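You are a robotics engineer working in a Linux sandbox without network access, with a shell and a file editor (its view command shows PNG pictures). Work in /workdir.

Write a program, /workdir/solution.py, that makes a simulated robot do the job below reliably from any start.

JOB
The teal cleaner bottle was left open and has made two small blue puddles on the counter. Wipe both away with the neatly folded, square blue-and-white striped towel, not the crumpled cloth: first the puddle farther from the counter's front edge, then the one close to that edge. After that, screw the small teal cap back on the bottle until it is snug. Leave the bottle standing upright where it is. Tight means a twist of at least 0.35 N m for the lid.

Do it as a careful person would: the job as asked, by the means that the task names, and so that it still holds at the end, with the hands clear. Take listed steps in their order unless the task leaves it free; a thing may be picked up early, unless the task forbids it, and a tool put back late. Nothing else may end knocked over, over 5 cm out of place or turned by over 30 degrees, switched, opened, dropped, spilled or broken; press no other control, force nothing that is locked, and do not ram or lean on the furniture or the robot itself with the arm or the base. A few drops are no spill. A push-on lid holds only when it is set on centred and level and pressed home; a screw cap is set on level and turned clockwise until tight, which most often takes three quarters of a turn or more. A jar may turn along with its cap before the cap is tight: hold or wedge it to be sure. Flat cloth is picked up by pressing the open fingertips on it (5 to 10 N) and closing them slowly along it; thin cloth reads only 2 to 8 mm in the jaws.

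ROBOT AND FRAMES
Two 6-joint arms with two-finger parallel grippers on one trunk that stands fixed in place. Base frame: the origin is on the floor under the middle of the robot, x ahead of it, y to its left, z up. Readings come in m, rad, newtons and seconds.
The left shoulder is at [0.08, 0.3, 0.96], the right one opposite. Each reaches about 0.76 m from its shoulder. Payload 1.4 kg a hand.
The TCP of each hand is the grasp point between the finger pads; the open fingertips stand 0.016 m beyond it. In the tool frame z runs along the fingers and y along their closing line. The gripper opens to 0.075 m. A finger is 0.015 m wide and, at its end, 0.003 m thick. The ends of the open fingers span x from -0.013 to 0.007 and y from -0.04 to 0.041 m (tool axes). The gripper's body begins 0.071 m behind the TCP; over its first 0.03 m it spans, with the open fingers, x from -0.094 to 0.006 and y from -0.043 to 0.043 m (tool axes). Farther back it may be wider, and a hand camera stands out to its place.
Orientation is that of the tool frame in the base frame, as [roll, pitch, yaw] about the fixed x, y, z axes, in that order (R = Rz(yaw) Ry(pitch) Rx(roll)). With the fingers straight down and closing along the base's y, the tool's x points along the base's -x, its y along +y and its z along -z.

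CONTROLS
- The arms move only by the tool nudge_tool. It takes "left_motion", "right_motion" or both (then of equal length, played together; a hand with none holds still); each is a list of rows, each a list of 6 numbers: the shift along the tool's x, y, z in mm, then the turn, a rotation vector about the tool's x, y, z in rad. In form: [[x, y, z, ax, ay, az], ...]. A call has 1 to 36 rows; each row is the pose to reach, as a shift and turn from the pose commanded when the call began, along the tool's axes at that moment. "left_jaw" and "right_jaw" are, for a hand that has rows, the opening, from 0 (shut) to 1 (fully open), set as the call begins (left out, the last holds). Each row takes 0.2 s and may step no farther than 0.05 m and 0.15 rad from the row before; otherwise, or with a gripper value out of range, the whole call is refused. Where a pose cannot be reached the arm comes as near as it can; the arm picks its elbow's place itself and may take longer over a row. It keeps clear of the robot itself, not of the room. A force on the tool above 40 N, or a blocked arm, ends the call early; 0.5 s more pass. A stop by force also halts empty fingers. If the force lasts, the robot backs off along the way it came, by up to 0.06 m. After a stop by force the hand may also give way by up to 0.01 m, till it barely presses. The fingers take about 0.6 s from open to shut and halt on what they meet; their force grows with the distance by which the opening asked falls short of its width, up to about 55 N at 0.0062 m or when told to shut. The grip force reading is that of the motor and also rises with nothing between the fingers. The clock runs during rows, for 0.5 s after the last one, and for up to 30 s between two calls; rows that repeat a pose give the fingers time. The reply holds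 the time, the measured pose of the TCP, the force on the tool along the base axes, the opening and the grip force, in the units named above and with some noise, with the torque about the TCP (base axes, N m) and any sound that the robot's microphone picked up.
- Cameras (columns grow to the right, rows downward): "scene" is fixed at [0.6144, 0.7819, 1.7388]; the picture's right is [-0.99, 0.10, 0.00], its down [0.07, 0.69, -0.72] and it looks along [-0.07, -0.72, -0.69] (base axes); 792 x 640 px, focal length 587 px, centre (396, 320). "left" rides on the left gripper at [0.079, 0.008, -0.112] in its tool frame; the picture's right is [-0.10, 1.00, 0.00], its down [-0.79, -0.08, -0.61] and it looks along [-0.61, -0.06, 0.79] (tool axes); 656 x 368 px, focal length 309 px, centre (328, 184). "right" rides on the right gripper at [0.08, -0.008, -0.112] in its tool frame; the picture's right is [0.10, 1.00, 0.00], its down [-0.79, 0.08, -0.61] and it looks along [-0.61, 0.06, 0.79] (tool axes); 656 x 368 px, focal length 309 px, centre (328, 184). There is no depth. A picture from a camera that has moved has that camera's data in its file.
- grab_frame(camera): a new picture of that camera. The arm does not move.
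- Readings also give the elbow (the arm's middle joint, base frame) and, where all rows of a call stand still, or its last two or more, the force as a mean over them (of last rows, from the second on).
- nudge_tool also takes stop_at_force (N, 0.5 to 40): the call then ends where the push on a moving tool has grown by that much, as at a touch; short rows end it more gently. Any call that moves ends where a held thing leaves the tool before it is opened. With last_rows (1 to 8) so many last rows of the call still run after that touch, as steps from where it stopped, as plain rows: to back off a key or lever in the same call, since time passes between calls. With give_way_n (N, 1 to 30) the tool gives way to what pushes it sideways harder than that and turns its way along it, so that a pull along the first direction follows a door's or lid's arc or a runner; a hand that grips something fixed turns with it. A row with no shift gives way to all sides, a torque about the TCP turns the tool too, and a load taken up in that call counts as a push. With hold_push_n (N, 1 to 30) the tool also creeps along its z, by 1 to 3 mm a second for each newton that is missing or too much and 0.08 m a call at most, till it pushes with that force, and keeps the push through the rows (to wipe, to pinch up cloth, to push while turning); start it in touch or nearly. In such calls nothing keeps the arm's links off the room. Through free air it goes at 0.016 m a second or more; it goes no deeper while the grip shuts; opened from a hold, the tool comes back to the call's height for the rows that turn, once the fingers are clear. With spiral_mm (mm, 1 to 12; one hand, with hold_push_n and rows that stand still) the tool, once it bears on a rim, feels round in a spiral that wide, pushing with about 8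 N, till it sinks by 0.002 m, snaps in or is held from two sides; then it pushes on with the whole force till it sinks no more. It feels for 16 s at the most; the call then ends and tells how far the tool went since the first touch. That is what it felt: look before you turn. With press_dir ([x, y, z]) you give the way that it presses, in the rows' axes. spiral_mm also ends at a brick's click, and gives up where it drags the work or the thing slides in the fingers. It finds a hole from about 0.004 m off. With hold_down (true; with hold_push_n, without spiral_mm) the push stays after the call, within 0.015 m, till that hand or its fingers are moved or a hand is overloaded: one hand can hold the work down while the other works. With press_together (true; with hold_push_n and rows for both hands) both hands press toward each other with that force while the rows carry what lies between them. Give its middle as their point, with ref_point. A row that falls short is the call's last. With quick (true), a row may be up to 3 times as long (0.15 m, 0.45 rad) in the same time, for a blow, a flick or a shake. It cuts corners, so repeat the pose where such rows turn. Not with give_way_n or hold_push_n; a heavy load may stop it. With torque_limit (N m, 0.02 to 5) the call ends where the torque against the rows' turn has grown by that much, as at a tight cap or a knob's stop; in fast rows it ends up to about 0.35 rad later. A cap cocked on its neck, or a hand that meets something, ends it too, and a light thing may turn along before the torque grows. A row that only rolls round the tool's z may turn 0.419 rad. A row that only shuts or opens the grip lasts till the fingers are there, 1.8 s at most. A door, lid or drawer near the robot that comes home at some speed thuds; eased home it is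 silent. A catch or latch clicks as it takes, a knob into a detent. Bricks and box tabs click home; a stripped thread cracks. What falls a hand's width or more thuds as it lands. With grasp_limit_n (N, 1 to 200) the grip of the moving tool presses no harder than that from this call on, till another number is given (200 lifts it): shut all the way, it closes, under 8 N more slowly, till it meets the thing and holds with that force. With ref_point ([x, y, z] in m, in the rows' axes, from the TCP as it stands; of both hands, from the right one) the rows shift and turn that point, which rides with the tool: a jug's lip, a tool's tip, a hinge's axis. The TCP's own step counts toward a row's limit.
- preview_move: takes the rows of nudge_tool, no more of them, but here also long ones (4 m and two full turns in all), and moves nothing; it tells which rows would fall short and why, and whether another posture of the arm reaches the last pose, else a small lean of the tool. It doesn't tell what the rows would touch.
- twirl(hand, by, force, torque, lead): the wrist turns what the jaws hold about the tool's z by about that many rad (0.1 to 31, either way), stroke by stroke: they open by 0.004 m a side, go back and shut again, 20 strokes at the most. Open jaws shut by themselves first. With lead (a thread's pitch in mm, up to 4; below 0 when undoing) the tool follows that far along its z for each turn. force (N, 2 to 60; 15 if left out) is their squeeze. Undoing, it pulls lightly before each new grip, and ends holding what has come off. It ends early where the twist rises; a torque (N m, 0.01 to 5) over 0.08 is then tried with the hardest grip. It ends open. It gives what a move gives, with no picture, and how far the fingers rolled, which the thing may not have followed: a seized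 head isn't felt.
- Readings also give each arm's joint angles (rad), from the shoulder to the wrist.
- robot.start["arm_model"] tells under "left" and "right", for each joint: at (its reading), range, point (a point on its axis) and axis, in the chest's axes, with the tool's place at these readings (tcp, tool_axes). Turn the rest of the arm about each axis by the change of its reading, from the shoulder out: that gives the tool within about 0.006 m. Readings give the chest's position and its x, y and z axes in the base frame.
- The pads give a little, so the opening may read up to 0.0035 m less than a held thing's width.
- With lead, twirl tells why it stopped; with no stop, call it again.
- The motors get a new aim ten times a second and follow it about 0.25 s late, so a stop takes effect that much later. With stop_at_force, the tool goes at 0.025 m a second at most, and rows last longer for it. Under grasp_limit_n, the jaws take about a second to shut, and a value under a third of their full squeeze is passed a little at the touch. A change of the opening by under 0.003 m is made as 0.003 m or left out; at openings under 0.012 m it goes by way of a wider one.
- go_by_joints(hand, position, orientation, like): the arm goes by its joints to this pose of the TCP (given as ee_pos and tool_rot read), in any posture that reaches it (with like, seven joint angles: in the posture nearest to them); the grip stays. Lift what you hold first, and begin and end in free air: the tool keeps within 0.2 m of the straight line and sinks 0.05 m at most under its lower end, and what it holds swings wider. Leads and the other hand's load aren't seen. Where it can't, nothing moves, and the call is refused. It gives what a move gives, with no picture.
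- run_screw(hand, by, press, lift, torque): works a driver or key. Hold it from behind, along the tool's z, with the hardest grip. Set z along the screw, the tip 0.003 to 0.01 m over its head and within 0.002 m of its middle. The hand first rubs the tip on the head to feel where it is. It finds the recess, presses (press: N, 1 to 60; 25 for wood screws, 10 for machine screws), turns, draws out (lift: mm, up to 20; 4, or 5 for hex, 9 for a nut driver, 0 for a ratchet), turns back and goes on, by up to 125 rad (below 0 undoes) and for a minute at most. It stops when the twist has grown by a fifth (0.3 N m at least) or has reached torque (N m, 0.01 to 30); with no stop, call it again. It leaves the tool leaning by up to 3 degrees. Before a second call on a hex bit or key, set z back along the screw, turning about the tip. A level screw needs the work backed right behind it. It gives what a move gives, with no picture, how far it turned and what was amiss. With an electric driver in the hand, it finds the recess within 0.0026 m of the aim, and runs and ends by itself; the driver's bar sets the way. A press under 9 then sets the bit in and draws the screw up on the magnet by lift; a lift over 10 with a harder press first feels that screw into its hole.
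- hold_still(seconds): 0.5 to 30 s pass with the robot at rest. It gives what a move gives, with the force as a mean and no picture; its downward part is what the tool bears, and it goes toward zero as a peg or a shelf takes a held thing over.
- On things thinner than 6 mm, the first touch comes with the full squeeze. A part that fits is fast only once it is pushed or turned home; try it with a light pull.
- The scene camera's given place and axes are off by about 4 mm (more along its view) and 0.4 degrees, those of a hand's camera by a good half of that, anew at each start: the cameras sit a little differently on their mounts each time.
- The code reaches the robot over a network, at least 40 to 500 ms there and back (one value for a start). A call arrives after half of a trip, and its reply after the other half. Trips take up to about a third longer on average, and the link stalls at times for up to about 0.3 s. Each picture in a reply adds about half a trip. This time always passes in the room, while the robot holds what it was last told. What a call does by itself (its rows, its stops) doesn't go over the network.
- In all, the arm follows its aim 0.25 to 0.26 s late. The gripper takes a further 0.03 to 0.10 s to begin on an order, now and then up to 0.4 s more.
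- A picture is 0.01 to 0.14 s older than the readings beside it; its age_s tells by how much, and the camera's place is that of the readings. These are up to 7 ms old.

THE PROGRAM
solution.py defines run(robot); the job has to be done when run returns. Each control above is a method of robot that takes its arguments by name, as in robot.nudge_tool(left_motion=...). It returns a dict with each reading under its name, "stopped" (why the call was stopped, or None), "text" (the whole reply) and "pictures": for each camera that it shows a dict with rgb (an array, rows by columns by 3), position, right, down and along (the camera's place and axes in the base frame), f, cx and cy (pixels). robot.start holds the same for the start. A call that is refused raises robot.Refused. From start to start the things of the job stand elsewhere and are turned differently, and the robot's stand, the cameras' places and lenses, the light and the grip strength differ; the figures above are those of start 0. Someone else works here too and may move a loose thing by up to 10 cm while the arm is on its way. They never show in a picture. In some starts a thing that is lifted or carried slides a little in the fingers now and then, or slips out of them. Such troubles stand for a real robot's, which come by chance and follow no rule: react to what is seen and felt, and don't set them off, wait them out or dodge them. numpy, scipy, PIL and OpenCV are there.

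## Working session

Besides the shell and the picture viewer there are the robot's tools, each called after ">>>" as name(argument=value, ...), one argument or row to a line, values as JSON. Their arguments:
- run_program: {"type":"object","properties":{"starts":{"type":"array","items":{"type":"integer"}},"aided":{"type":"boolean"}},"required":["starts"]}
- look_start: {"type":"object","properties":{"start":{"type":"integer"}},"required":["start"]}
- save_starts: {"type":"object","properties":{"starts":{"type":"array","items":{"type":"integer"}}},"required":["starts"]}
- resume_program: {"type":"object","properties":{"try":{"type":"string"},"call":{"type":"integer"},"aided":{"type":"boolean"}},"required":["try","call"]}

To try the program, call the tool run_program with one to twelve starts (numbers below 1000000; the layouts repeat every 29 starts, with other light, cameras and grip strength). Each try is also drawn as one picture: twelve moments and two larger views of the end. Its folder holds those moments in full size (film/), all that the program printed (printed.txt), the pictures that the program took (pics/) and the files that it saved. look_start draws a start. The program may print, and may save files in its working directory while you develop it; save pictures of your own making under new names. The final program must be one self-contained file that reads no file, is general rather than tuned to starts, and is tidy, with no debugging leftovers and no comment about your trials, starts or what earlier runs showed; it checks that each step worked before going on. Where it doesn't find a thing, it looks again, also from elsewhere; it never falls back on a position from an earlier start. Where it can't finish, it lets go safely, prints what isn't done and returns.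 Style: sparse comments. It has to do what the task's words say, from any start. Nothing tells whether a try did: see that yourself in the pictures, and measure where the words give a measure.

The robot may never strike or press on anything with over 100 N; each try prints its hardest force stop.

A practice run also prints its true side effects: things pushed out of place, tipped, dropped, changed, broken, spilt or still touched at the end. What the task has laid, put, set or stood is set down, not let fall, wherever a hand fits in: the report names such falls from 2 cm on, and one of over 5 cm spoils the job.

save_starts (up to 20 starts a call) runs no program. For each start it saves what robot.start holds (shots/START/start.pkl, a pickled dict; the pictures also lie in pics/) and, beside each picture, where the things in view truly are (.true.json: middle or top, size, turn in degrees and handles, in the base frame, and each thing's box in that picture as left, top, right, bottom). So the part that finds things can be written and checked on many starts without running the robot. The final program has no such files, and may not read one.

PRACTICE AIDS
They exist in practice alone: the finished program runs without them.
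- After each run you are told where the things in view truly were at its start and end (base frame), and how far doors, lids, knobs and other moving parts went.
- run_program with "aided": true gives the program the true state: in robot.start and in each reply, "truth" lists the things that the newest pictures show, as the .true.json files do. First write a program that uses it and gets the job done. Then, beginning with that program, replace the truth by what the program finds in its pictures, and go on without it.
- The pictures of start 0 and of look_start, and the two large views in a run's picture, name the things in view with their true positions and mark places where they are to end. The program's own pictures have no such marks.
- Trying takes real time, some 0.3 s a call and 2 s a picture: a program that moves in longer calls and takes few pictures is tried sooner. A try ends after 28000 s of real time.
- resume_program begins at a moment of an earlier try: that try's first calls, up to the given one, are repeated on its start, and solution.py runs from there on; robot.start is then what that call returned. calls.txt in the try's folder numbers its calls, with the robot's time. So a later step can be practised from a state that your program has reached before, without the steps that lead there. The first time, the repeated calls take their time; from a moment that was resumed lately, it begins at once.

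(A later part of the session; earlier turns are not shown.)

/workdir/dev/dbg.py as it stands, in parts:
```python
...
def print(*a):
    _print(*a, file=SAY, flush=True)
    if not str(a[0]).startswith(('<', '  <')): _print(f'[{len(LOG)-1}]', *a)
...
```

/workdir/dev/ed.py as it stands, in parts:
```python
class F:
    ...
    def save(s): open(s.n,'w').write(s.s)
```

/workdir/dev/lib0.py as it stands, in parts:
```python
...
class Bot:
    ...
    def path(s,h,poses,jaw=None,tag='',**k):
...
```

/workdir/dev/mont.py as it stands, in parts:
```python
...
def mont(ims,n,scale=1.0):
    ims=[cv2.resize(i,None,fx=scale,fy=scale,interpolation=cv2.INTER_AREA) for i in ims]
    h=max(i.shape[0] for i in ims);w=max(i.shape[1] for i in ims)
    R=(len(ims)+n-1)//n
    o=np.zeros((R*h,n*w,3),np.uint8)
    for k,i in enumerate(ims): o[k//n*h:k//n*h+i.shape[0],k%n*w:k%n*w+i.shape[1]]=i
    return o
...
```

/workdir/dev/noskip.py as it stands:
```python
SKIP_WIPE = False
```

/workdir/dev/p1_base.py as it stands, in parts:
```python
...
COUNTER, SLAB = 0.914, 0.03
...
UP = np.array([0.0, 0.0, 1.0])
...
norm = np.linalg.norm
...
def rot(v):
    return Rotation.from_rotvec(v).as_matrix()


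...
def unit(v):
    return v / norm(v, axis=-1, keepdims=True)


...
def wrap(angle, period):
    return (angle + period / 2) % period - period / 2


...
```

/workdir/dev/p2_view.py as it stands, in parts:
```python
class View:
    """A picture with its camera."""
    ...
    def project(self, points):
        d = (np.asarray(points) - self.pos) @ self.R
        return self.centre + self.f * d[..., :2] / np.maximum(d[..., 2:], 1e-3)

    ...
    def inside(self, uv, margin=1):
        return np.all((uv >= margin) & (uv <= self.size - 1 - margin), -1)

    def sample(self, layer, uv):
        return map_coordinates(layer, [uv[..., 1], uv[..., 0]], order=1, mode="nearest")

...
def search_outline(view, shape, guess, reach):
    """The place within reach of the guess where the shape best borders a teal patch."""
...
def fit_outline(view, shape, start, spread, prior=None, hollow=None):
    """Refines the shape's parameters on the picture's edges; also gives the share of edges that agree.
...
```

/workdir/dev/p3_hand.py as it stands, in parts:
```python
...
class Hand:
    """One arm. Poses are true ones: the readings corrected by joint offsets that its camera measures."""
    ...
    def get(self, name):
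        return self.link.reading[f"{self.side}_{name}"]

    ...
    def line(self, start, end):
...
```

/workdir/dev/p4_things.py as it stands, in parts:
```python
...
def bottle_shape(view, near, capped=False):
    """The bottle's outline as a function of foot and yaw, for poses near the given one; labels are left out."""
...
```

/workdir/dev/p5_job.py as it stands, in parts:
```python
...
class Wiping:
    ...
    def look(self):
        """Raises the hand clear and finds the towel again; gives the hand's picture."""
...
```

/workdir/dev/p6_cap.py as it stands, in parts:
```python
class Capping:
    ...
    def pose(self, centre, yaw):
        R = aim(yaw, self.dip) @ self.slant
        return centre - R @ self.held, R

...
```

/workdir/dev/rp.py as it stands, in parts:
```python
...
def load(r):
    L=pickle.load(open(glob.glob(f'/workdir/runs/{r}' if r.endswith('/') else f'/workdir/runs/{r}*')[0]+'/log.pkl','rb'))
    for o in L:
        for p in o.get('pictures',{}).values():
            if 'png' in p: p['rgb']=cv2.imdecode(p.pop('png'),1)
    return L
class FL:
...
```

```bash
cd /workdir/dev; cat p5_job.py; cat pr.sh; cat chk.py
```

```text
class Room:
    """Both arms, what is known of the counter, and safe ways and views over it."""

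    def __init__(self, robot):
        self.link = Link(robot)
        self.left, self.right = Hand(self.link, "left"), Hand(self.link, "right")
        self.edge = None
        self.bottle = None

    def gaps(self, p, R, opening):
        """How far a hand is from the counter and from the bottle."""
        hull = p + hand_hull(opening) @ R.T
        counter = np.maximum((self.edge or 0.28) - hull[:, 0], hull[:, 2] - COUNTER).min()
        if self.bottle is None:
            return np.array([counter, 1.0])
        skin = BOTTLE_MESH[::2, ::3].reshape(-1, 3) * [1, 1, 1.07]
        skin = self.bottle[:3] + skin @ rot(UP * self.bottle[3]).T
        faces = [ConvexHull(part).equations for part in (hull[:24], hull[24:])]
        return np.array([counter, min((skin @ f[:, :3].T + f[:, 3]).max(1).min() for f in faces)])

    def clear(self, hand, path):
        poses = [hand.fk(q + hand.offsets) for q in path]
        places = np.array([p for p, _ in poses])
        gaps = np.array([self.gaps(p, R, hand.get("grip_width")) for p, R in poses])
        wanted = np.minimum(*(gaps[k] - 0.003 + 0.2 * norm(places - places[k], axis=1)[:, None] for k in (0, -1)))
        return np.all(gaps >= np.minimum(wanted, 0.035))

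    def travel(self, hand, p, R, step=0.035):
        def detours(q):
            at, turned = hand.fk(q + hand.offsets)
            for back, up in ((0, 0), (0, 0.05), (0.08, 0.03), (0.16, 0.05), (0, 0.15), (0.12, 0.15), (0.05, 0.3)):
                via = hand.ik(at + up * UP - back * heading(yaw_of(turned)), turned, q)
                if via is not None:
                    yield back + up, via

        start, goal = hand.sent_angles(), hand.solve(p, R)
        ways = [(a + b, [first, second]) for a, first in detours(start) for b, second in detours(goal)]
        ways += [(a + b + 1, [first, hand.solve(*hand.rest_pose()), second])
                 for a, first in detours(start) for b, second in detours(goal)]
        for _, vias in sorted(ways, key=lambda way: way[0]):
            path = hand.spaced(vias + [goal], step)
            if self.clear(hand, [start] + path):
                if hand.send(path):
                    raise Trouble(f"the {hand.side} arm was stopped on its way")
                return
        raise Trouble(f"the {hand.side} arm has no clear way")

    def rest(self, hand, swing=0.0):
        p, R = hand.rest_pose(swing)
        if norm(hand.sent_angles() - hand.solve(p, R)) > 0.03:
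            self.travel(hand, p, R)
        if hand.adrift:
            hand.anchor(p, R)

    def rest_both(self):
        self.rest(self.left)
        self.rest(self.right)

    def scene(self):
        view = View(self.link.picture("scene"))
        view.arms = [self.left, self.right]
        return view

    def overlook(self, hand, target, apart=0.2):
        """A picture from the hand, raised in front of the counter."""
        yaw, distance = hand.bearing(target)
        room = ((self.edge or 0.28) - 0.07 - hand.shoulder[0]) / np.cos(yaw)
        radius = max(0.18, min(distance - apart, room, 0.4))
        self.travel(hand, np.r_[hand.shoulder, 1.10] + radius * heading(yaw), aim(yaw, rad(62)))
        return hand.look(level=True)

    def lookouts(self, hands):
        """Views of the counter from one place after another; only the given hands are moved for them."""
        yield self.scene()
        for swing in (0.9, -0.7):
            for hand in hands:
                self.rest(hand, swing * np.sign(hand.shoulder[1]))
            yield self.scene()
        for y in (0.0, 0.25):
            for hand in hands:
                yield self.overlook(hand, [0.6, y * np.sign(hand.shoulder[1])])
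                self.rest(hand)

    def find(self, name, finder, hands=None):
        for moved, view in enumerate(self.lookouts(hands or (self.left, self.right))):
            found = finder(view)
            if found is not None:
                if moved:
                    self.rest_both()
                return found
        raise Trouble(f"{name} was not found")

    def plan(self, view, z=COUNTER):
        for hand in view.arms:
            hand.cover(view)
        if self.bottle is not None:
            hide_bottle(view, self.bottle)
        return Plan(view, z)

    def survey(self):
        for hand in (self.left, self.right):
            hand.look(self.link.start["pictures"][hand.side], level=True)
        for hand in (self.left, self.right):
            p, R = hand.pose()
            hand.anchor(p - [0.05, 0, 0], R)
            hand.swing(*hand.rest_pose())
        self.edge = self.find("the counter's edge", lambda view: self.plan(view).edge(contrast=0.125))
        self.bottle = self.find("the bottle", find_bottle)


class Wiping:
    """The left fingertips press on the towel and slide it over each puddle."""

    PRESS, SPREAD = 8.0, 0.05

    def __init__(self, room):
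        self.room, self.hand = room, room.left
        self.home = self.towel = self.puddles = None
        self.wiped = 0

    def towel_in(self, view):
        return self.room.plan(view, COUNTER + TOWEL_H / 2).towel(self.room.edge)

    def find_puddles(self):
        """Both puddles, the one farther from the edge first."""
        seen = []

        def both(view):
            for puddle in self.room.plan(view).puddles(self.room.edge)[:2]:
                if all(norm(puddle - other) > 0.06 for other in seen):
                    seen.append(puddle)
            return sorted(seen[:2], key=lambda puddle: -puddle[0]) if len(seen) > 1 else None

        return self.room.find("one of the puddles", both)

    def look(self):
        """Raises the hand clear and finds the towel again; gives the hand's picture."""
        if self.towel is None:
            self.towel = self.room.find("the towel", self.towel_in)
        view = self.room.overlook(self.hand, self.towel[0] - [0.02, 0.07])
        self.towel = self.room.find("the towel", self.towel_in, [self.hand])
        say('towel', self.towel, np.degrees(self.hand.offsets))
        return view

    def remains(self, puddle, view):
        """The wet area at a puddle's place, and that of streaks where the towel may have pushed them."""
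        areas, seen = np.zeros(2), False
        for view in itertools.chain([view], self.room.lookouts([self.hand])):
            plan = self.room.plan(view)
            away = (plan.points[..., :2] - puddle) * [1, np.sign(puddle[1] - self.towel[0][1])]
            near = (norm(away, axis=-1) < 0.065) & (plan.points[..., 0] > self.room.edge)
            swept = np.all(np.abs(away - [0, 0.045]) < [0.045, 0.085], -1)
            areas = np.maximum(areas, [plan.wet()[near].sum(), plan.streaks()[swept].sum()])
            seen = seen | (plan.seen & ~plan.glare)[near]
            if seen.mean() > 0.85:
                return areas * plan.CELL ** 2
        raise Trouble("the place of a puddle cannot be seen")

    def poses(self, route, turn):
        """Poses along the route, as central on the towel as the arm reaches; the pads only bite when steep."""
        legs = [np.linspace(a, b, int(norm(b - a) / 0.012) + 1, endpoint=False) for a, b in zip(route, route[1:])]
        middles = np.vstack(legs + route[-1:])
        middles = np.c_[middles, np.full(len(middles), COUNTER + TOWEL_H)]
        yaws = self.hand.bearing(middles.mean(0))[0] + turn * np.linspace(-0.5, 0.5, len(middles))
        for back, pitch in ((0, 56), (0, 52), (0.01, 50), (0.02, 49), (0.03, 49), (0.04, 48), (0.05, 48), (0.06, 47)):
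            poses = [(m - back * heading(yaw) - aim(yaw, rad(pitch)) @ FINGERTIP, aim(yaw, rad(pitch)))
                     for m, yaw in zip(middles, yaws)]
            p, R = max(poses, key=lambda pose: self.hand.bearing(pose[0])[1])
            if self.hand.reaches(p, R, bend=0.4):
                break
        say('hold', back, pitch)
        return poses

    @staticmethod
    def above(p, R):
        return p + 0.035 * UP - 0.025 * heading(yaw_of(R)), R

    def route(self, puddle, beyond, home):
        """The fingertips' way. The towel lags behind them, so they overshoot at both ends."""
        middle = self.towel[0]
        if puddle is None:
            return [middle, home + 0.3 * np.clip(home - middle, -0.03, 0.03)]
        x = np.clip(puddle[0] + 0.02, self.room.edge + 0.085, home[0] - 0.025)
        way = puddle[1] - middle[1]
        strokes = puddle[1] + 0.11 * way + np.sign(way) * np.array([0.0, -0.05, beyond])
        bend = np.array([home[0], middle[1] + 0.6 * way])  # keeps the towel off the other puddle
        return [middle, bend, *(np.array([x, y]) for y in strokes), bend, home - [0, 0.11 * way]]

    def slide(self, puddle=None, beyond=0.0):
        """Takes the towel to and fro over the puddle, if one is given, and back to its place."""
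        hand, (middle, yaw) = self.hand, self.towel
        home, home_yaw = self.home or self.towel
        poses = self.poses(self.route(puddle, beyond, home), np.clip(wrap(home_yaw - yaw, np.pi), -0.5, 0.5))
        p, R = poses[0]
        self.room.travel(hand, *self.above(p, R))
        now = self.towel_in(self.room.scene())
        say('at hover', now)
        if now is not None and 0.035 < norm(now[0] - middle) < 0.16:
            self.towel = now
            return
        hand.move(p + 0.005 * UP, R, step=0.012, jaw=self.SPREAD)
        q = hand.solve(p, R)
        hand.send(hand.spaced([hand.load(q, push) for push in np.r_[0:self.PRESS:5j, self.PRESS]]))
        say('pressed', (hand.pose()[0] - p) * 1e3, np.degrees(rotvec(hand.pose()[1] @ R.T)))
        if hand.pose()[0][2] > p[2] - 0.65 * TOWEL_H:  # any lower, the fingertips are on the bare counter
            self.towel = self.home = home, home_yaw
            q = self.drag(poses, q)
        hand.send(hand.spaced([hand.load(q, push) for push in np.r_[self.PRESS:0:4j]]))
        hand.move(*self.above(*hand.pose()), step=0.015)
        hand.grip(JAW_SPAN)

    def drag(self, poses, q):
        """Follows the poses, pressing, while the fingertips stay on the towel; gives the last joint angles."""
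        hand = self.hand
        top = hand.pose()[0][2]
        sink = min(top - poses[0][0][2], 0.015) * UP
        for i in range(1, len(poses), 6):
            path = []
            for (before, _), (p, R) in zip(poses[i - 1:], poses[i:i + 6]):
                q = hand.ik(p + sink, R, q, strict=False)
                path.append(hand.load(q, self.PRESS, 0.25 * self.PRESS * unit(p - before + 1e-6 * UP)))
            if hand.send(hand.spaced(path, step=0.016)) or hand.pose()[0][2] < top - 0.009:
                return hand.angles()
        return q

    def wipe(self, puddle):
        for attempt in range(5):
            self.slide(puddle, beyond=0.03 + 0.012 * min(attempt, 2))
            wet, streaks = self.remains(puddle, self.look())
            say('wet', wet * 1e4, streaks * 1e4)
            if wet < 4e-5 and (streaks < 2e-5 or attempt > 1):
                return
        raise Trouble("a puddle still shows")

    def in_place(self):
        return self.home is None or (norm(self.towel[0] - self.home[0]) < 0.02
                                     and abs(wrap(self.towel[1] - self.home[1], np.pi)) < rad(12))

    def put_back(self):
        for _ in range(4):
            if self.in_place():
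                return
            self.slide()
            self.look()
        raise Trouble("the towel would not go back to its place")

    def finish(self):
        self.puddles = self.puddles or self.find_puddles()
        say('puddles', self.puddles)
        self.look()
        for puddle in self.puddles[self.wiped:]:
            self.wipe(puddle)
            self.wiped += 1
        self.put_back()

    def back_off(self):
        self.room.rest_both()


#!/bin/bash
# pr.sh runglob [grep -E keep] [grep -v] [width]
for d in /workdir/runs/$1; do f=$d/say.txt; [ -f $f ] || f=$d/printed.txt; echo "== $d"; sed -E 's/\| W [^|]*//; s/ +/ /g; s/np.float64//g; s/array//g; s/([0-9]\.[0-9]{3})[0-9]+/\1/g; s/, /,/g' $f | grep -E "${2:-.}" | grep -vE "${3:-^$}" | cut -c1-${4:-170}; done
import sys,json,re,os
from rp import *
def V(p):
    d=json.load(open(p[:-3]+'json'));d['rgb']=np.array(Image.open(p).convert('RGB'));return View(d)
rows=[]
for d in sorted(glob.glob(f'/workdir/runs/{sys.argv[1]}_*'))[int(sys.argv[2]):int(sys.argv[3])]:
    s=int(d.split('start')[-1]);from kin import truth
    T=truth(s%29) if 'folded tea towel' in truth(s%29) else truth(s%29+29)
    w=np.array(T['folded tea towel']['centre'][:2]);b=np.array(T['cleaner bottle']['centre'])
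    P=sorted(glob.glob(d+'/pics/*.png'));L=[i for i,p in enumerate(P) if p.endswith('left.png')]
    sc=[p for p in P if p.endswith('scene.png')]
    X,Y=np.arange(w[0]+.12,w[0]-.25,-.002),np.arange(w[1]+.13,w[1]-.33,-.002)
    G=np.stack(np.meshgrid(X,Y,[COUNTER],indexing='ij'),-1)[:,:,0]
    first=next(p for p in P[L[1]:] if p.endswith('scene.png'))
    # the first scene picture taken after the first slide
    calls=[l.split() for l in open(d+'/calls.txt')];kinds=''.join('g' if c[3]=='grab_frame' else 'n' for c in calls)
    k=re.search('n{10,}',kinds).end();ng=kinds[:k].count('g')
    after=next(p for p in P[3+ng:] if p.endswith('scene.png'))
    ims=[]
    for p in (sc[0],after,sc[-1]):
        v=V(p);ims.append(cv2.remap(v.rgb,v.project(G).astype(np.float32),None,cv2.INTER_LINEAR))
    c=v.project(b+[0,0,.03]).astype(int);h=int(.17*v.f/norm(b-v.pos))
    im=np.pad(v.rgb,((200,200),(200,200),(0,0)))[c[1]+200-h:c[1]+200+h,c[0]+200-h:c[0]+200+h]
    ims.append(cv2.resize(im,(len(X),len(X)),interpolation=cv2.INTER_CUBIC))
    r=np.ascontiguousarray(np.hstack(ims));cv2.putText(r,str(s),(3,14),0,.5,(255,0,0),2);rows.append(r)
if len(rows)%2: rows.append(rows[0]*0)
n=len(rows)//2
Image.fromarray(np.hstack([np.vstack(rows[:n]),np.vstack(rows[n:])])).save('v.png')
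```

```bash
cd /workdir/dev; cat mont.py; ls /workdir/runs | sed 's/_.*//' | sort | uniq -c | tr '\n' ' '; ls /workdir/shots | wc -l; ls /workdir/runs/053_start6914 /workdir/runs/053_start6914/pics | head -150 | tr '\n' ' '; cat /workdir/runs/053_start6914/printed.txt; df -h /workdir | tail -1; nproc
```

```text
import pickle,sys,numpy as np,cv2
from PIL import Image
def mont(ims,n,scale=1.0):
    ims=[cv2.resize(i,None,fx=scale,fy=scale,interpolation=cv2.INTER_AREA) for i in ims]
    h=max(i.shape[0] for i in ims);w=max(i.shape[1] for i in ims)
    R=(len(ims)+n-1)//n
    o=np.zeros((R*h,n*w,3),np.uint8)
    for k,i in enumerate(ims): o[k//n*h:k//n*h+i.shape[0],k%n*w:k%n*w+i.shape[1]]=i
    return o
if __name__=='__main__':
    for a in range(0,30,6):
        ims=[]
        for s in range(a,a+6):
            d=pickle.load(open(f'shots/{s}/start.pkl','rb'))
            im=d['pictures']['scene']['rgb'].copy()
            cv2.putText(im,str(s),(10,30),0,1,(255,0,0),2)
            ims.append(im)
        Image.fromarray(mont(ims,3,0.8)).save(f'dev/m{a}.png')
      1 003       1 004       1 005       1 006       1 007       1 008       1 009       1 010       1 011       2 012       1 013       1 014       1 015       2 016       1 017       3 018       6 019      12 020      10 021       8 022      12 023       8 027      12 028      12 029      12 030      12 041      12 042       1 043       8 044       2 045       4 046      12 047      12 048      12 049       8 050      12 051      12 052      12 053 300
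/workdir/runs/053_start6914: calls.txt film film.png pics printed.txt solution.py  /workdir/runs/053_start6914/pics: 000_left.json 000_left.png 000_right.json 000_right.png 000_scene.json 000_scene.png 006_scene.json 006_scene.png 007_scene.json 007_scene.png 008_scene.json 008_scene.png 009_scene.json 009_scene.png 011_left.json 011_left.png 012_scene.json 012_scene.png 014_scene.json 014_scene.png 035_left.json 035_left.png 036_scene.json 036_scene.png 038_scene.json 038_scene.png 058_left.json 058_left.png 059_scene.json 059_scene.png 061_scene.json 061_scene.png 065_right.json 065_right.png 068_right.json 068_right.png 084_scene.json 084_scene.png 085_right.json 085_right.png 091_right.json 091_right.png 094_right.json 094_right.png 107_scene.json 107_scene.png 109_left.json 109_left.png 116_right.json 116_right.png 123_scene.json 123_scene.png 125_left.json 125_left.png 131_right.json 131_right.png 138_scene.json 138_scene.png 139_right.json 139_right.png 144_right.json 144_right.png 151_scene.json 151_scene.png 154_right.json 154_right.png 156_right.json 156_right.png 159_right.json 159_right.png 165_scene.json 165_scene.png 169_right.json 169_right.png 177_scene.json 177_scene.png 181_right.json 181_right.png 188_scene.json 188_scene.png 190_left.json 190_left.png 196_right.json 196_right.png 202_scene.json 202_scene.png 206_right.json 206_right.png 211_right.json 211_right.png 220_right.json 220_right.png 230_scene.json 230_scene.png 232_left.json 232_left.png 237_right.json 237_right.png 244_scene.json 244_scene.png 246_left.json 246_left.png 250_scene.json 250_scene.png 252_left.json 252_left.png 257_right.json 257_right.png 264_scene.json 264_scene.png 268_right.json 268_right.png 278_left.json 278_left.png 280_left.json 280_left.png 301_scene.json 301_scene.png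 302_right.json 302_right.png 310_right.json 310_right.png 319_scene.json 319_scene.png 321_left.json 321_left.png 324_scene.json 324_scene.png 326_scene.json 326_scene.png 328_left.json 328_left.png 334_scene.json 334_scene.png Trouble: the bottle did not come up with the hand.
Both puddles are wiped and the cap is tight.
/dev/vda        252G   16G   66G  19% /
2
```

```bash
cd /workdir/dev; cat kin.py | head -40; cat ed.py; for r in /workdir/runs/0[2-9]*/; do [ -f $r/log.pkl ] && grep -l ' | B ' $r/say.txt 2>/dev/null; done | wc -l
```

```text
import numpy as np, pickle, json
from scipy.spatial.transform import Rotation as Rot
class Arm:
    def __init__(s,m,chest=np.array([0,0,0.96])):
        k=[0,1,3,4,5,6]
        s.at=np.array(m['at'])[k]; s.ax=np.array(m['axis'])[k]; s.ax/=np.linalg.norm(s.ax,axis=1)[:,None]
        s.pt=np.array(m['point'])[k]+chest; s.rng=np.array(m['range'])[k]
        s.p0=np.array(m['tcp'])+chest; s.R0=Rot.from_matrix(np.array(m['tool_axes']).T).as_matrix()
    def fk(s,q,full=False):
        R=np.eye(3);t=np.zeros(3);A=[];P=[]
        Rs=Rot.from_rotvec(s.ax*(q-s.at)[:,None]).as_matrix()
        for i in range(6):
            A.append(R@s.ax[i]);P.append(R@s.pt[i]+t)
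            t=t+R@(s.pt[i]-Rs[i]@s.pt[i]);R=R@Rs[i]
        p=R@s.p0+t
        if full: return p,R@s.R0,np.array(A),np.array(P)
        return p,R@s.R0
    def ik(s,p,R,q0=None,it=60):
        q=s.at.copy() if q0 is None else q0.copy()
        for _ in range(it):
            pp,RR,A,P=s.fk(q,True)
            e=np.r_[p-pp,0.2*Rot.from_matrix(R@RR.T).as_rotvec()]
            if np.linalg.norm(e)<1e-4:break
            J=np.vstack([np.cross(A,pp-P).T,0.2*A.T])
            dq=np.linalg.solve(J.T@J+1e-4*np.eye(6),J.T@e)
            dq*=min(1,0.4/np.abs(dq).max())
            q=np.clip(q+dq,s.rng[:,0],s.rng[:,1])
        return q,np.linalg.norm(e)
def tool(yaw,pitch,roll=0):
    z=np.array([np.cos(yaw)*np.cos(pitch),np.sin(yaw)*np.cos(pitch),-np.sin(pitch)])
    y=np.array([-np.sin(yaw),np.cos(yaw),0]);x=np.cross(y,z)
    return np.c_[x,y,z]@Rot.from_rotvec([0,0,roll]).as_matrix()
def truth(s):
    return {x['name']:x for x in json.load(open(f'/workdir/shots/{s}/pics/000_scene.true.json'))['things']}
def start(s): return pickle.load(open(f'/workdir/shots/{s}/start.pkl','rb'))
class F:
    def __init__(s,n): s.n=n; s.s=open(n).read()
    def rep(s,a,b,count=1):
        assert s.s.count(a)==count,(s.s.count(a),a)
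        s.s=s.s.replace(a,b); return s
    def between(s,a,b,new):
        i=s.s.index(a);j=s.s.index(b,i) if b else len(s.s)
        s.s=s.s[:i]+new+s.s[j:]; return s
    def save(s): open(s.n,'w').write(s.s)
144
```

```bash
cd /workdir/dev; cat > t37.py <<'E'
# dataset of bottle fits with the view and the truth
import re,os
from rp import *
from multiprocessing import Pool
def job(f):
    rows=[]
    for l in open(f):
        m=re.search(r'<(\d+)> bottle \[([^\]]*)\] ([-\d.e]+) ([\d.]+) .*B \[([^\]]*)\] ([-\d.]+)',l)
        if m: rows.append((int(m.group(1)),np.array(m.group(2).split(),float),float(m.group(4)),np.array(m.group(5).split(','),float),float(m.group(6))))
    if not rows or not os.path.exists(f[:-7]+'log.pkl'): return []
    L=pickle.load(open(f[:-7]+'log.pkl','rb'))
    if 'arm_model' not in L[0]: return []
    def pic(i,c):
        p=dict(L[i]['pictures'][c])
        if 'png' in p: p['rgb']=cv2.imdecode(p['png'],1)
        return p
    link=FL(L[0]);h=Hand(link,'left');left={}
    for i,o in enumerate(L):
        if 'left_ee_pos' in o and (i==0 or o['call'][0]!='grab_frame'): link.reading=o
        if 'left' in o.get('pictures',{}) and (i==0 or o['call'][0]=='grab_frame'):
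            left[i]=h.look(pic(i,'left'),level=True)
    out=[]
    for i,x,sh,B,yaw in rows:
        j=max(k for k in range(i+1) if L[k].get('call',[''])[0]=='grab_frame')
        cam=L[j]['call'][1]['camera']
        if cam=='right': continue
        v=left[j] if cam=='left' else View(pic(j,'scene'))
        p=pic(j,cam)
        out.append(dict(run=f.split('/')[3],i=i,cam=cam,png=p['png'],f=v.f,cx=p['cx'],cy=p['cy'],position=v.pos,right=v.R[:,0],down=v.R[:,1],along=v.R[:,2],hidden=cv2.imencode('.png',v.hidden)[1],x=x,share=sh,B=B,yaw=yaw))
    return out
R=sum(Pool(2).map(job,sorted(glob.glob('/workdir/runs/0[2-9]*/say.txt'))),[])
pickle.dump(R,open('fits.pkl','wb'));print(len(R),sum(r['cam']=='left' for r in R))
E
time python3 t37.py
```

```text
1103 185
real	0m48.268s
user	1m23.724s
sys	0m4.965s
```

```bash
cd /workdir/dev; cat > t38.py <<'E'
from rp import *
R=pickle.load(open('fits.pkl','rb'))
def V(r):
    p=dict(r);p['rgb']=cv2.imdecode(r['png'],1);v=View(p);v.hidden=cv2.imdecode(r['hidden'],0);return v
if __name__=='__main__':
    rng=np.random.default_rng(1);ims=[]
    for k in rng.choice(len(R),60,replace=False):
        r=R[k];v=V(r);c=v.project(r['x'][:3]+[0,0,.11]).astype(int);h=int(.14*v.f/norm(r['x'][:3]-v.pos))
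        im=np.pad(v.rgb,((300,300),(300,300),(0,0)))[c[1]+300-h:c[1]+300+h,c[0]+300-int(h*.7):c[0]+300+int(h*.7)]
        im=cv2.resize(im,(140,200),interpolation=cv2.INTER_CUBIC)
        d=v.pos-r['B'];a=wrap(np.degrees(np.arctan2(d[1],d[0]))-r['yaw'],360)
        cv2.putText(im,f"{r['cam'][0]} {a:.0f}",(2,14),0,.5,(255,0,0),2);ims.append((a,im))
    Image.fromarray(mont([i for a,i in sorted(ims,key=lambda t:t[0])],12)).save('v.png')
E
python3 t38.py
```

```text
(no output)
```

View /workdir/dev/v.png

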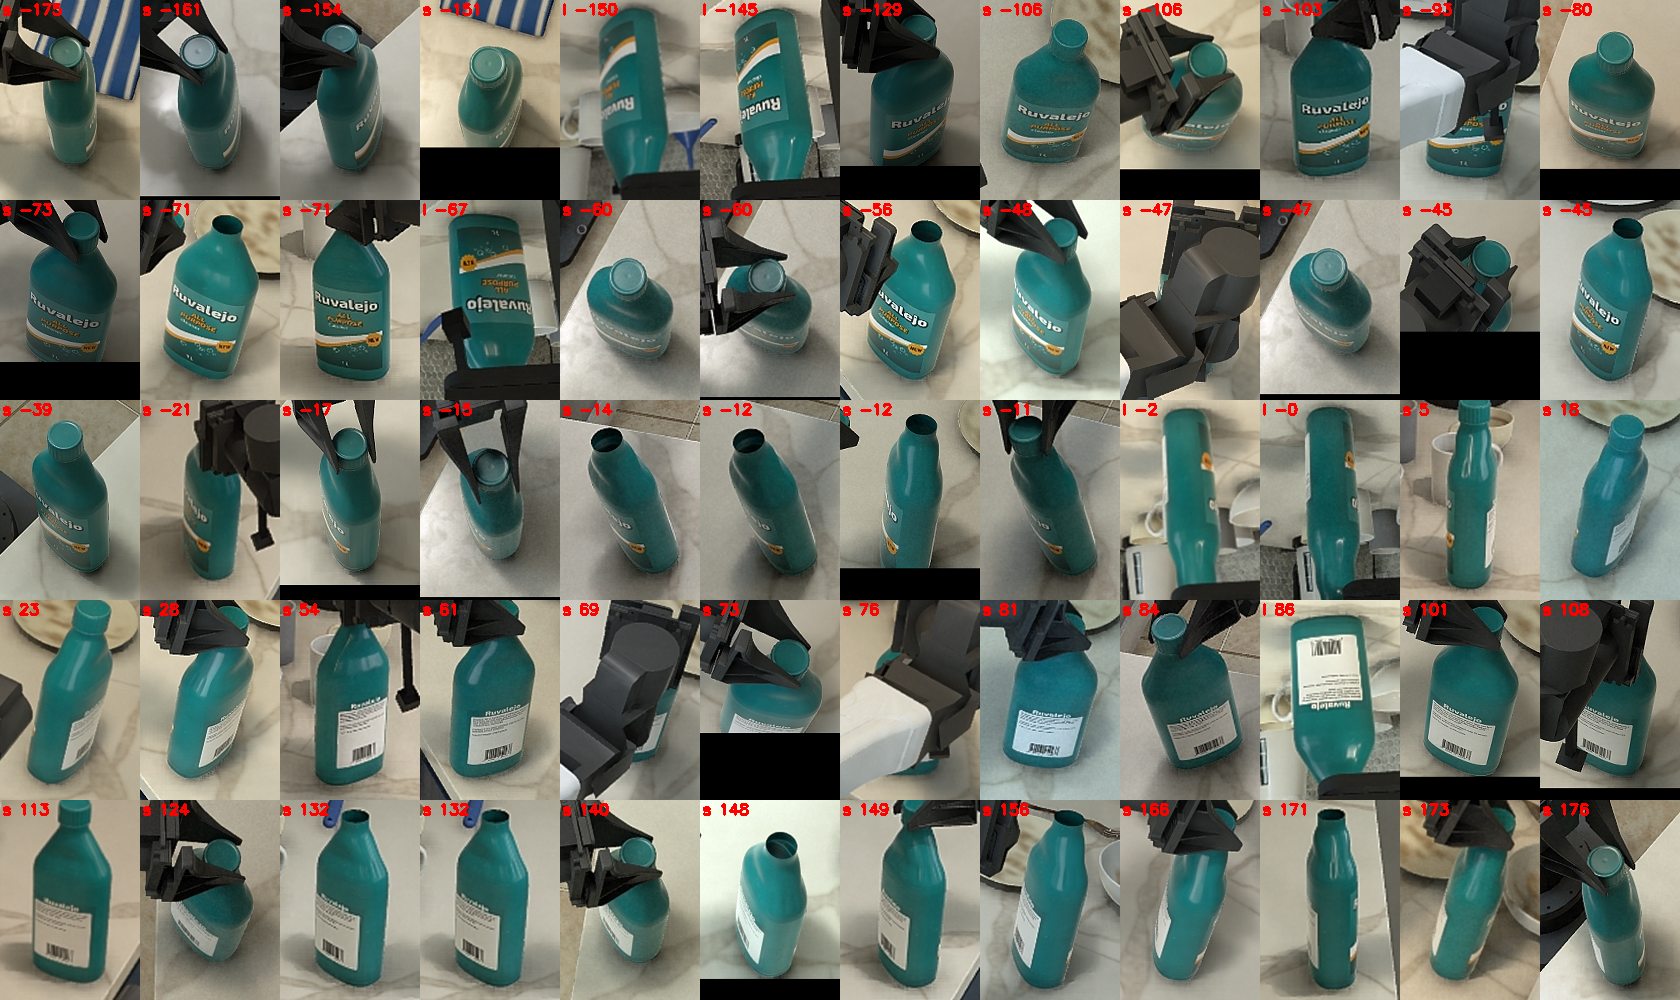

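```bash
cd /workdir/dev; cat > t39.py <<'E'
from t38 import *
from multiprocessing import Pool
def feats(view, pose):
    R = rot(UP * pose[3])
    toward = unit((view.pos - pose[:3]) * [1, 1, 0]) @ R
    side = np.sign(toward[1])
    x, z = np.meshgrid(np.linspace(-0.02, 0.02, 9), np.linspace(0.03, 0.1, 15))
    def share(x,z):
        uv = view.project(pose[:3] + np.stack([x, side * 0.0297 + 0 * x, z], -1) @ R.T)
        ok = view.inside(uv) & (view.sample(view.hidden, uv) == 0)
        t=view.sample(view.tint, uv)>0.5
        g=view.sample(view.img[...,1],uv);r=view.sample(view.img[...,0],uv)
        return ok,t,g,r
    ok,t,g,r=share(x,z)
    ok2,t2,g2,r2=share(*np.meshgrid(np.linspace(-0.02, 0.02, 9), np.linspace(0.125, 0.15, 6)))
    body=np.median(g2[t2&ok2]) if (t2&ok2).sum()>5 else 255
    pale=(~t)&(g>1.1*body)&ok
    return side,abs(toward[1]),ok.mean(),(t&ok).mean(),pale.mean(),(t2&ok2).mean()
def job(k):
    r=R[k];v=V(r);f=feats(v,r['x'])
    d=v.pos-r['B'];a=wrap(np.degrees(np.arctan2(d[1],d[0]))-r['yaw'],360)
    e=wrap(np.degrees(r['x'][3])-r['yaw'],180)
    return (k,r['cam']=='left',r['share'],a,e)+f
if __name__=='__main__':
    A=np.array(Pool(2).map(job,range(len(R))),float);np.save('feat.npy',A)
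    import matplotlib;matplotlib.use('Agg');import matplotlib.pyplot as P
    f,ax=P.subplots(2,2,figsize=(15,9))
    for j,m in enumerate((A[:,10]>=0.7,A[:,10]<0.7)):
        ax[0,j].scatter(A[m,3],A[m,8],c=A[m,1],s=8,cmap='coolwarm');ax[0,j].set_title('teal')
        ax[1,j].scatter(A[m,3],A[m,9],c=A[m,1],s=8,cmap='coolwarm');ax[1,j].set_title('pale')
    P.tight_layout();P.savefig('v.png')
E
time python3 t39.py
```

```text
Traceback (most recent call last):
  File "/workdir/dev/t39.py", line 26, in <module>
    import matplotlib;matplotlib.use('Agg');import matplotlib.pyplot as P
    ^^^^^^^^^^^^^^^^^
ModuleNotFoundError: No module named 'matplotlib'

real	0m14.275s
user	0m23.605s
sys	0m3.513s
```

```bash
cd /workdir/dev; cat > t40.py <<'E'
import numpy as np,cv2
from PIL import Image
A=np.load('feat.npy')
def sc(x,y,c,t):
    im=np.full((330,760,3),255,np.uint8)
    for a in range(-180,181,30): cv2.line(im,(20+(a+180)*2,15),(20+(a+180)*2,315),(220,220,220))
    for a in range(11): cv2.line(im,(20,315-a*30),(740,315-a*30),(220,220,220))
    for a,b,k in zip(x,y,c): cv2.circle(im,(int(20+(a+180)*2),int(315-b*300)),2,(255,0,0) if k else (0,0,255),-1)
    cv2.putText(im,t,(25,12),0,.45,(0,0,0));return im
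cols=[]
for m,n in ((A[:,10]>=0.7,'guard ok'),(A[:,10]<0.7,'guard low')):
    cols.append(np.vstack([sc(A[m,3],A[m,8],A[m,1],'teal '+n),sc(A[m,3],A[m,9],A[m,1],'pale '+n)]))
Image.fromarray(np.hstack(cols)).save('v.png')
E
python3 t40.py
```

```text
(no output)
```

View /workdir/dev/v.png

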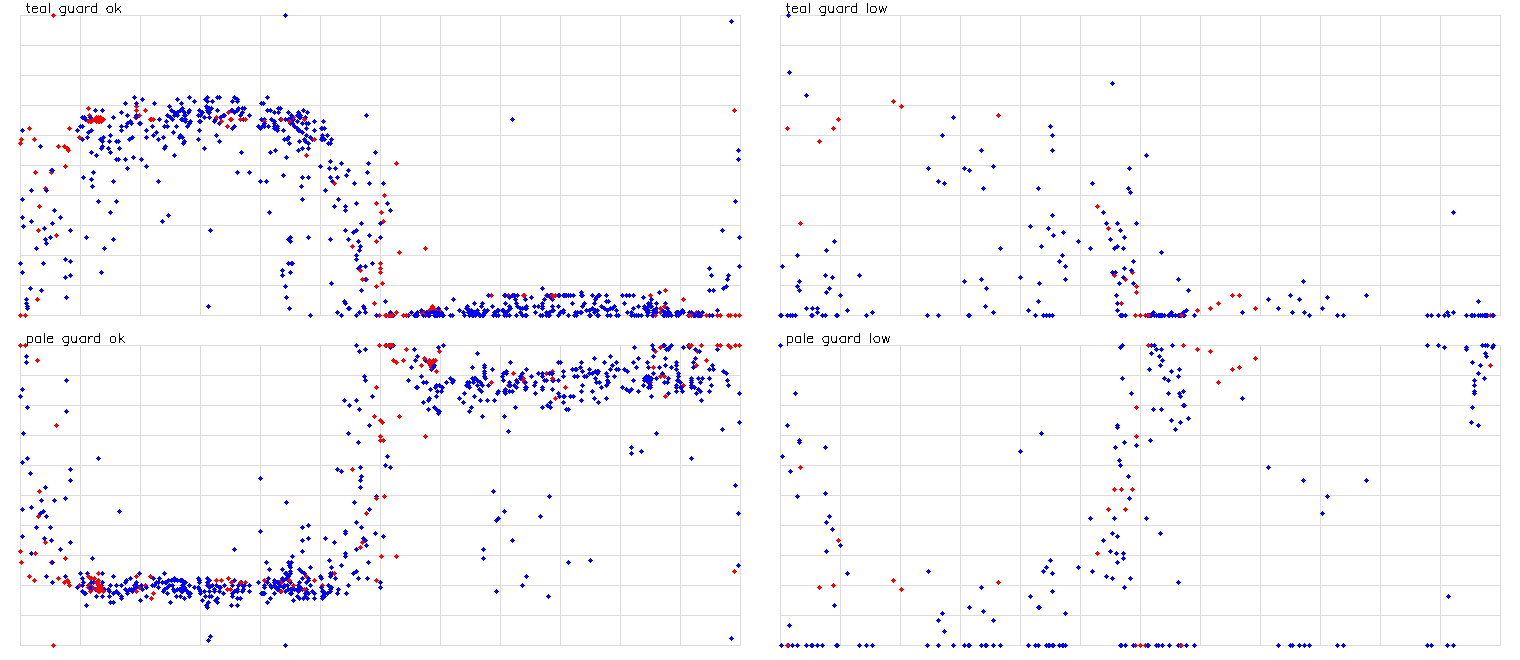

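```bash
cd /workdir/dev; cat > t41.py <<'E'
import numpy as np,pickle
A=np.load('feat.npy');R=pickle.load(open('fits.pkl','rb'))
k,left,sh,a,e,side,sin,ok,teal,pale,guard=A.T
for s0,sh0 in ((0.4,0.3),(0.5,0.3),(0.5,0.45),(0.6,0.45)):
    g=(sin>s0)&(guard>0.7)&(sh>sh0)
    white=g&(pale>0.7)&(teal<0.12);front=g&(teal>0.45)&(pale<0.35)
    print(s0,sh0,white.sum(),front.sum(),'bad',[(R[int(i)]['run'],R[int(i)]['i'],A[int(i),2:].round(2)) for i in k[white&(a<0)|front&(a>0)]])
E
python3 t41.py; cp ../solution.py /tmp/keep.py; ./mk.sh p4_things.py p5_job.py p6_cap.py p7_run.py noskip.py dbg.py
```

```text
0.4 0.3 286 318 bad [('023_start38', 392, array([ 6.1000e-01, -1.5687e+02, -3.4100e+00, -1.0000e+00,  4.1000e-01,
        1.0000e+00,  6.0000e-02,  8.8000e-01,  8.1000e-01])), ('029_start2911', 87, array([  0.46,  66.47, -27.2 ,  -1.  ,   1.  ,   1.  ,   0.65,   0.35,
         1.  ]))]
0.5 0.3 246 298 bad [('029_start2911', 87, array([  0.46,  66.47, -27.2 ,  -1.  ,   1.  ,   1.  ,   0.65,   0.35,
         1.  ]))]
0.5 0.45 237 293 bad [('029_start2911', 87, array([  0.46,  66.47, -27.2 ,  -1.  ,   1.  ,   1.  ,   0.65,   0.35,
         1.  ]))]
0.6 0.45 198 257 bad [('029_start2911', 87, array([  0.46,  66.47, -27.2 ,  -1.  ,   1.  ,   1.  ,   0.65,   0.35,
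         1.  ]))]
```

>>> run_program(
  starts=[6914],
  aided=true,
)

```text
start 6914: the program ran to its end; ended at 361 s after 247 calls; force stops 0; side effects: floor cleaner was pushed out of place; picture: runs/054_start6914/film.png
truly, at the start (base frame, m): folded tea towel middle [0.68, 0.3, 0.922], turned -90.0 degrees; cleaner bottle middle [0.627, -0.282, 1.038], turned 148.0 degrees; lid middle [0.55, -0.08, 0.926], turned -90.0 degrees; utensil drawer middle [0.688, 0.228, 0.727], slid to 0.0 (shut 0.0, open 0.42); towel drawer middle [0.687, -0.44, 0.725], slid to 0.0 (shut 0.0, open 0.42); dish cloth middle [0.702, 0.532, 0.927], its own corners [[0.622, 0.569, 0.915], [0.635, 0.51, 0.916], [0.769, 0.43, 0.915], [0.778, 0.639, 0.915]], 53% lying open
truly, at the end (base frame, m): folded tea towel middle [0.696, 0.29, 0.922], turned -94.0 degrees; cleaner bottle middle [0.615, -0.282, 1.038], turned -32.0 degrees; lid middle [0.615, -0.282, 1.154], turned -146.0 degrees
truly, parts that move: utensil drawer slides from 0 (shut) to 420 (open) mm: 0 at the start, 0 to 0 on the way, 0 at the end; towel drawer slides from 0 (shut) to 420 (open) mm: 0 at the start, 0 to 0 on the way, 0 at the end
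[247] Both puddles are wiped and the cap is tight.
```

```bash
cd /workdir/dev; cp final_052.py ../solution.py; ./pr.sh '054*' 'bottle|engaged|Trouble|reach|lifted|back|left' '' 200
```

```text
== /workdir/runs/054_start6914
<53> bottle now [ 0.627 -0.282 0.914 2.532] | B [0.627,-0.282,1.038] 148.0 0 C [0.55,-0.08,0.926] -90.0 0
<68> bottle [ 0.624 -0.284 0.912 2.543] 145.724 0.705 | B [0.627,-0.282,1.038] 148.0 0 C [0.525,-0.273,1.176] -89.0 3
<95> bottle [ 0.615 -0.286 0.909 1.769] 101.403 0.6 | B [0.619,-0.283,1.038] 101.0 1 C [0.62,-0.283,1.157] -133.0 1
<95> engaged [71.760 27.439] [-1.851 -1.893 -0.274] | B [0.619,-0.283,1.038] 101.0 1 C [0.62,-0.283,1.157] -133.0 1
<106> bottle [ 0.603 -0.274 0.888 1.413] 80.964 0.403 | B [0.609,-0.281,1.039] 83.0 1 C [0.611,-0.279,1.156] 140.0 2
<109> bottle [ 0.639 -0.307 0.916 0.104] 6.004 0.445 | B [0.609,-0.281,1.039] 83.0 1 C [0.61,-0.279,1.156] 140.0 1
<109> engaged [88. 49.439] [-2.495 -1.042 -0.598] | B [0.609,-0.281,1.039] 83.0 1 C [0.61,-0.279,1.156] 140.0 1
<119> bottle [ 0.595 -0.29 0.926 1.003] 57.501 0.522 | B [0.598,-0.283,1.039] 52.0 2 C [0.6,-0.279,1.156] 53.0 2
<122> bottle [ 0.609 -0.290 0.920 0.779 ] 44.636 0.464 | B [0.598,-0.283,1.039] 51.0 2 C [0.6,-0.279,1.156] 52.0 2
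<122> engaged [88. 71.439] [-2.661 -1.598 -1.833] | B [0.598,-0.283,1.039] 51.0 2 C [0.6,-0.279,1.156] 52.0 2
<132> bottle [ 0.586 -0.284 0.910 -2.538] -145.453 0.587 | B [0.59,-0.281,1.039] 31.0 1 C [0.592,-0.28,1.155] -35.0 1
<132> engaged [ 88. 136.484] [-0.939 1.031 -1.189] | B [0.59,-0.281,1.039] 31.0 1 C [0.592,-0.28,1.155] -35.0 1
<132> into reach (([-0.046,0.052,0. ]),(-1.446)) | B [0.59,-0.281,1.039] 31.0 1 C [0.592,-0.28,1.155] -35.0 1
<152> lifted 5.700 9.190 0.978 | B [0.588,-0.278,1.046] 30.0 1 C [0.586,-0.278,1.162] -36.0 1
<170> bottle [ 0.541 -0.237 0.907 -4.044] -231.755 0.508 | B [0.546,-0.234,1.038] -52.0 1 C [0.546,-0.233,1.154] -118.0 1
<173> bottle [ 0.567 -0.249 0.912 -3.876] -222.082 0.542 | B [0.545,-0.234,1.038] -52.0 0 C [0.545,-0.234,1.154] -118.0 0
<182> left sees [ 0.540 -0.218 0.911 -3.802] 0.456 | B [0.543,-0.235,1.038] -53.0 1 C [0.542,-0.234,1.155] -119.0 1
<184> left sees [ 0.55 -0.224 0.914 -3.943] 0.465 | B [0.543,-0.235,1.038] -53.0 1 C [0.542,-0.234,1.155] -119.0 1
<188> left grip 0.059 [ 2.040 -2.919 4.918] | B [0.545,-0.237,1.039] -50.0 1 C [0.543,-0.236,1.155] -121.0 1
<209> bottle [ 0.542 -0.244 0.920 -4.064] -232.874 0.534 | B [0.545,-0.237,1.039] -51.0 1 C [0.544,-0.235,1.154] -165.0 1
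<212> bottle [ 0.570 -0.253 0.909 -3.866] -221.547 0.586 | B [0.545,-0.237,1.039] -51.0 1 C [0.544,-0.235,1.154] -166.0 1
<212> back [ 78.331 -44.345 0. ] 7.272 | B [0.545,-0.237,1.039] -51.0 1 C [0.544,-0.235,1.154] -166.0 1
<221> lifted 5.100 7.369 1.013 | B [0.541,-0.236,1.044] -52.0 1 C [0.542,-0.234,1.159] -167.0 1
<233> bottle [ 0.612 -0.278 0.909 -4.031] -230.973 0.516 | B [0.614,-0.276,1.038] -46.0 1 C [0.616,-0.275,1.154] -160.0 1
<236> bottle [ 0.627 -0.283 0.915 -4.023 ] -230.500 0.517 | B [0.614,-0.276,1.038] -46.0 1 C [0.616,-0.275,1.154] -161.0 1
<236> back [ 5.587 -1.843 0. ] 16.225 | B [0.614,-0.276,1.038] -46.0 1 C [0.616,-0.275,1.154] -161.0 1
<238> bottle [ 0.612 -0.285 0.910 -3.642 ] -208.669 0.521 | B [0.616,-0.281,1.038] -31.0 1 C [0.617,-0.28,1.154] -146.0 1
<241> bottle [ 0.634 -0.292 0.914 -3.666] -210.066 0.557 | B [0.616,-0.281,1.038] -32.0 1 C [0.617,-0.28,1.154] -146.0 1
<241> back [5.125 0.102 0. ] -4.208 | B [0.616,-0.281,1.038] -32.0 1 C [0.617,-0.28,1.154] -146.0 1
<246> bottle [ 0.612 -0.285 0.911 -3.724] -213.386 0.642 | B [0.615,-0.282,1.038] -32.0 0 C [0.615,-0.282,1.154] -146.0 0
```

```bash
cd /workdir/dev; python3 t37.py; cat > t42.py <<'E'
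from t38 import *
from multiprocessing import Pool
def support(view, foot, yaw, capped):
    shape = bottle_shape(view, np.r_[foot, yaw], capped)
    foot = search_outline(view, shape, foot, 0.02)[1]
    return fit_outline(view, shape, foot, np.array([0.03, 0.03, 0.004]), prior=np.r_[foot[:2], COUNTER])[1]
P=[(a,b) for a,b in zip(R,R[1:]) if a['run']==b['run'] and a['cam']=='scene' and b['cam']=='left' and b['i']-a['i']<8]
def job(k):
    a,b=P[k];va,vb=V(a),V(b)
    capped=not (a is next(r for r in R if r['run']==a['run']))
    ya,yb=a['x'][3],b['x'][3]
    S=[[support(v,r['x'][:3],y,capped) for v,r in ((va,a),(vb,b))] for y in (ya,yb)]
    e=[wrap(np.degrees(y)-b['yaw'],180) for y in (ya,yb)]
    return e+[a['share'],b['share']]+S[0]+S[1]+[norm((r['x'][:2]-r['B'][:2]))*1e3 for r in (a,b)]
if __name__=='__main__':
    A=np.array(Pool(2).map(job,range(len(P))));np.save('pairs.npy',A)
    old=np.where(A[:,2]>=A[:,3],A[:,0],A[:,1]);new=np.where(A[:,4]+A[:,5]>=A[:,6]+A[:,7],A[:,0],A[:,1])
    for n,e in (('scene',A[:,0]),('left',A[:,1]),('old',old),('new',new)): print(n,len(e),np.percentile(abs(e),[50,75,90,95,100]).round(1),(abs(e)>10).sum())
    print('pos',np.percentile(A[:,8],[50,90,100]),np.percentile(A[:,9],[50,90,100]))
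    for k in np.flatnonzero(np.maximum(abs(A[:,0]),abs(A[:,1]))>11): print(P[k][0]['run'],P[k][0]['i'],A[k].round(2),round(old[k]),round(new[k]))
E
time python3 t42.py
```

```text
1119 191
scene 187 [ 2.3  5.6 11.5 21.8 66.6] 22
left 187 [ 1.9  3.4  6.8 10.2 77. ] 10
old 187 [ 1.8  3.1  6.4  9.2 77. ] 8
new 187 [ 1.8  3.1  6.1  7.4 21.9] 5
pos [ 8.4077 19.5561 78.936 ] [ 15.5425  23.9269 126.574 ]
020_start15 191 [13.76  0.39  0.16  0.76  0.15  0.71  0.08  0.73 29.74 11.56] 0 14
020_start7 92 [  1.25  54.88   0.52   0.49   0.61   0.43   0.26   0.52  12.13 126.57] 1 1
020_start7 229 [14.88 -0.82  0.49  0.58  0.49  0.43  0.39  0.59  0.22  5.61] -1 -1
021_start26 145 [ 2.3  15.58  0.32  0.6   0.33  0.5   0.25  0.57  4.88  7.63] 16 2
021_start26 254 [-29.6   -1.28   0.33   0.57   0.29   0.32   0.32   0.58   6.59   4.81] -1 -1
021_start27 274 [-14.08   6.47   0.18   0.63   0.14   0.52   0.12   0.63   7.6   12.03] 6 6
023_start32 212 [-11.75  -0.42   0.25   0.52   0.23   0.45   0.26   0.51   6.21  10.29] 0 0
023_start34 100 [-66.61   2.04   0.42   0.66   0.38   0.31   0.47   0.67  19.85  11.2 ] 2 2
023_start36 274 [-45.25  -0.25   0.12   0.56   0.08   0.4    0.12   0.54  31.46  10.78] 0 0
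027_start29 202 [-24.19  -1.62   0.37   0.72   0.34   0.27   0.33   0.71  14.8   11.24] -2 -2
027_start62 260 [21.15  2.08  0.44  0.57  0.21  0.51  0.42  0.55 39.82  8.14] 2 2
027_start84 272 [11.56  0.82  0.4   0.6   0.33  0.3   0.52  0.58  6.08  4.66] 1 1
029_start2908 258 [-26.35  -1.28   0.12   0.59   0.11   0.32   0.11   0.61  26.57   5.1 ] -1 -1
029_start2910 197 [-38.78   1.23   0.22   0.52   0.25   0.36   0.22   0.55  21.85   8.04] 1 1
029_start2914 240 [-51.24  -2.76   0.23   0.67   0.16   0.32   0.24   0.66  25.38   5.81] -3 -3
030_start1979 97 [-1.85 30.62  0.51  0.44  0.54  0.41  0.35  0.42  2.32 51.21] -2 -2
030_start2921 141 [17.68  4.99  0.51  0.47  0.46  0.39  0.31  0.4   6.04 29.58] 18 18
041_start128 84 [ 0.03 31.27  0.5   0.47  0.49  0.47  0.29  0.44 11.68 45.98] 0 0
041_start128 100 [-11.48   1.01   0.42   0.52   0.37   0.37   0.36   0.5    2.12   7.28] 1 1
041_start217 121 [-1.61 12.3   0.53  0.55  0.56  0.44  0.37  0.5   5.6  10.65] 12 -2
042_start171 238 [-17.26  -0.04   0.26   0.59   0.2    0.51   0.21   0.59  14.9    9.58] 0 0
042_start3095 126 [-0.88 21.93  0.47  0.5   0.43  0.42  0.37  0.53 12.39 21.19] 22 22
044_start3064 201 [-27.43   1.12   0.26   0.63   0.25   0.48   0.22   0.65   6.94  21.16] 1 1
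044_start3122 209 [-12.86   2.98   0.46   0.65   0.38   0.47   0.39   0.62  18.32  22.54] 3 3
044_start3267 172 [ 5.62 17.43  0.38  0.51  0.38  0.5   0.31  0.52 10.56 21.4 ] 17 6
050_start4108 189 [31.23  1.54  0.31  0.58  0.32  0.36  0.31  0.57  9.26 19.28] 2 2
050_start4108 225 [-22.13   2.71   0.19   0.71   0.18   0.48   0.19   0.71  33.3   20.47] 3 3
054_start6914 106 [ -2.04 -77.     0.4    0.45   0.35   0.41   0.2    0.42   8.11  40.63] -77 -2
real	0m19.652s
user	0m35.842s
sys	0m1.025s
```

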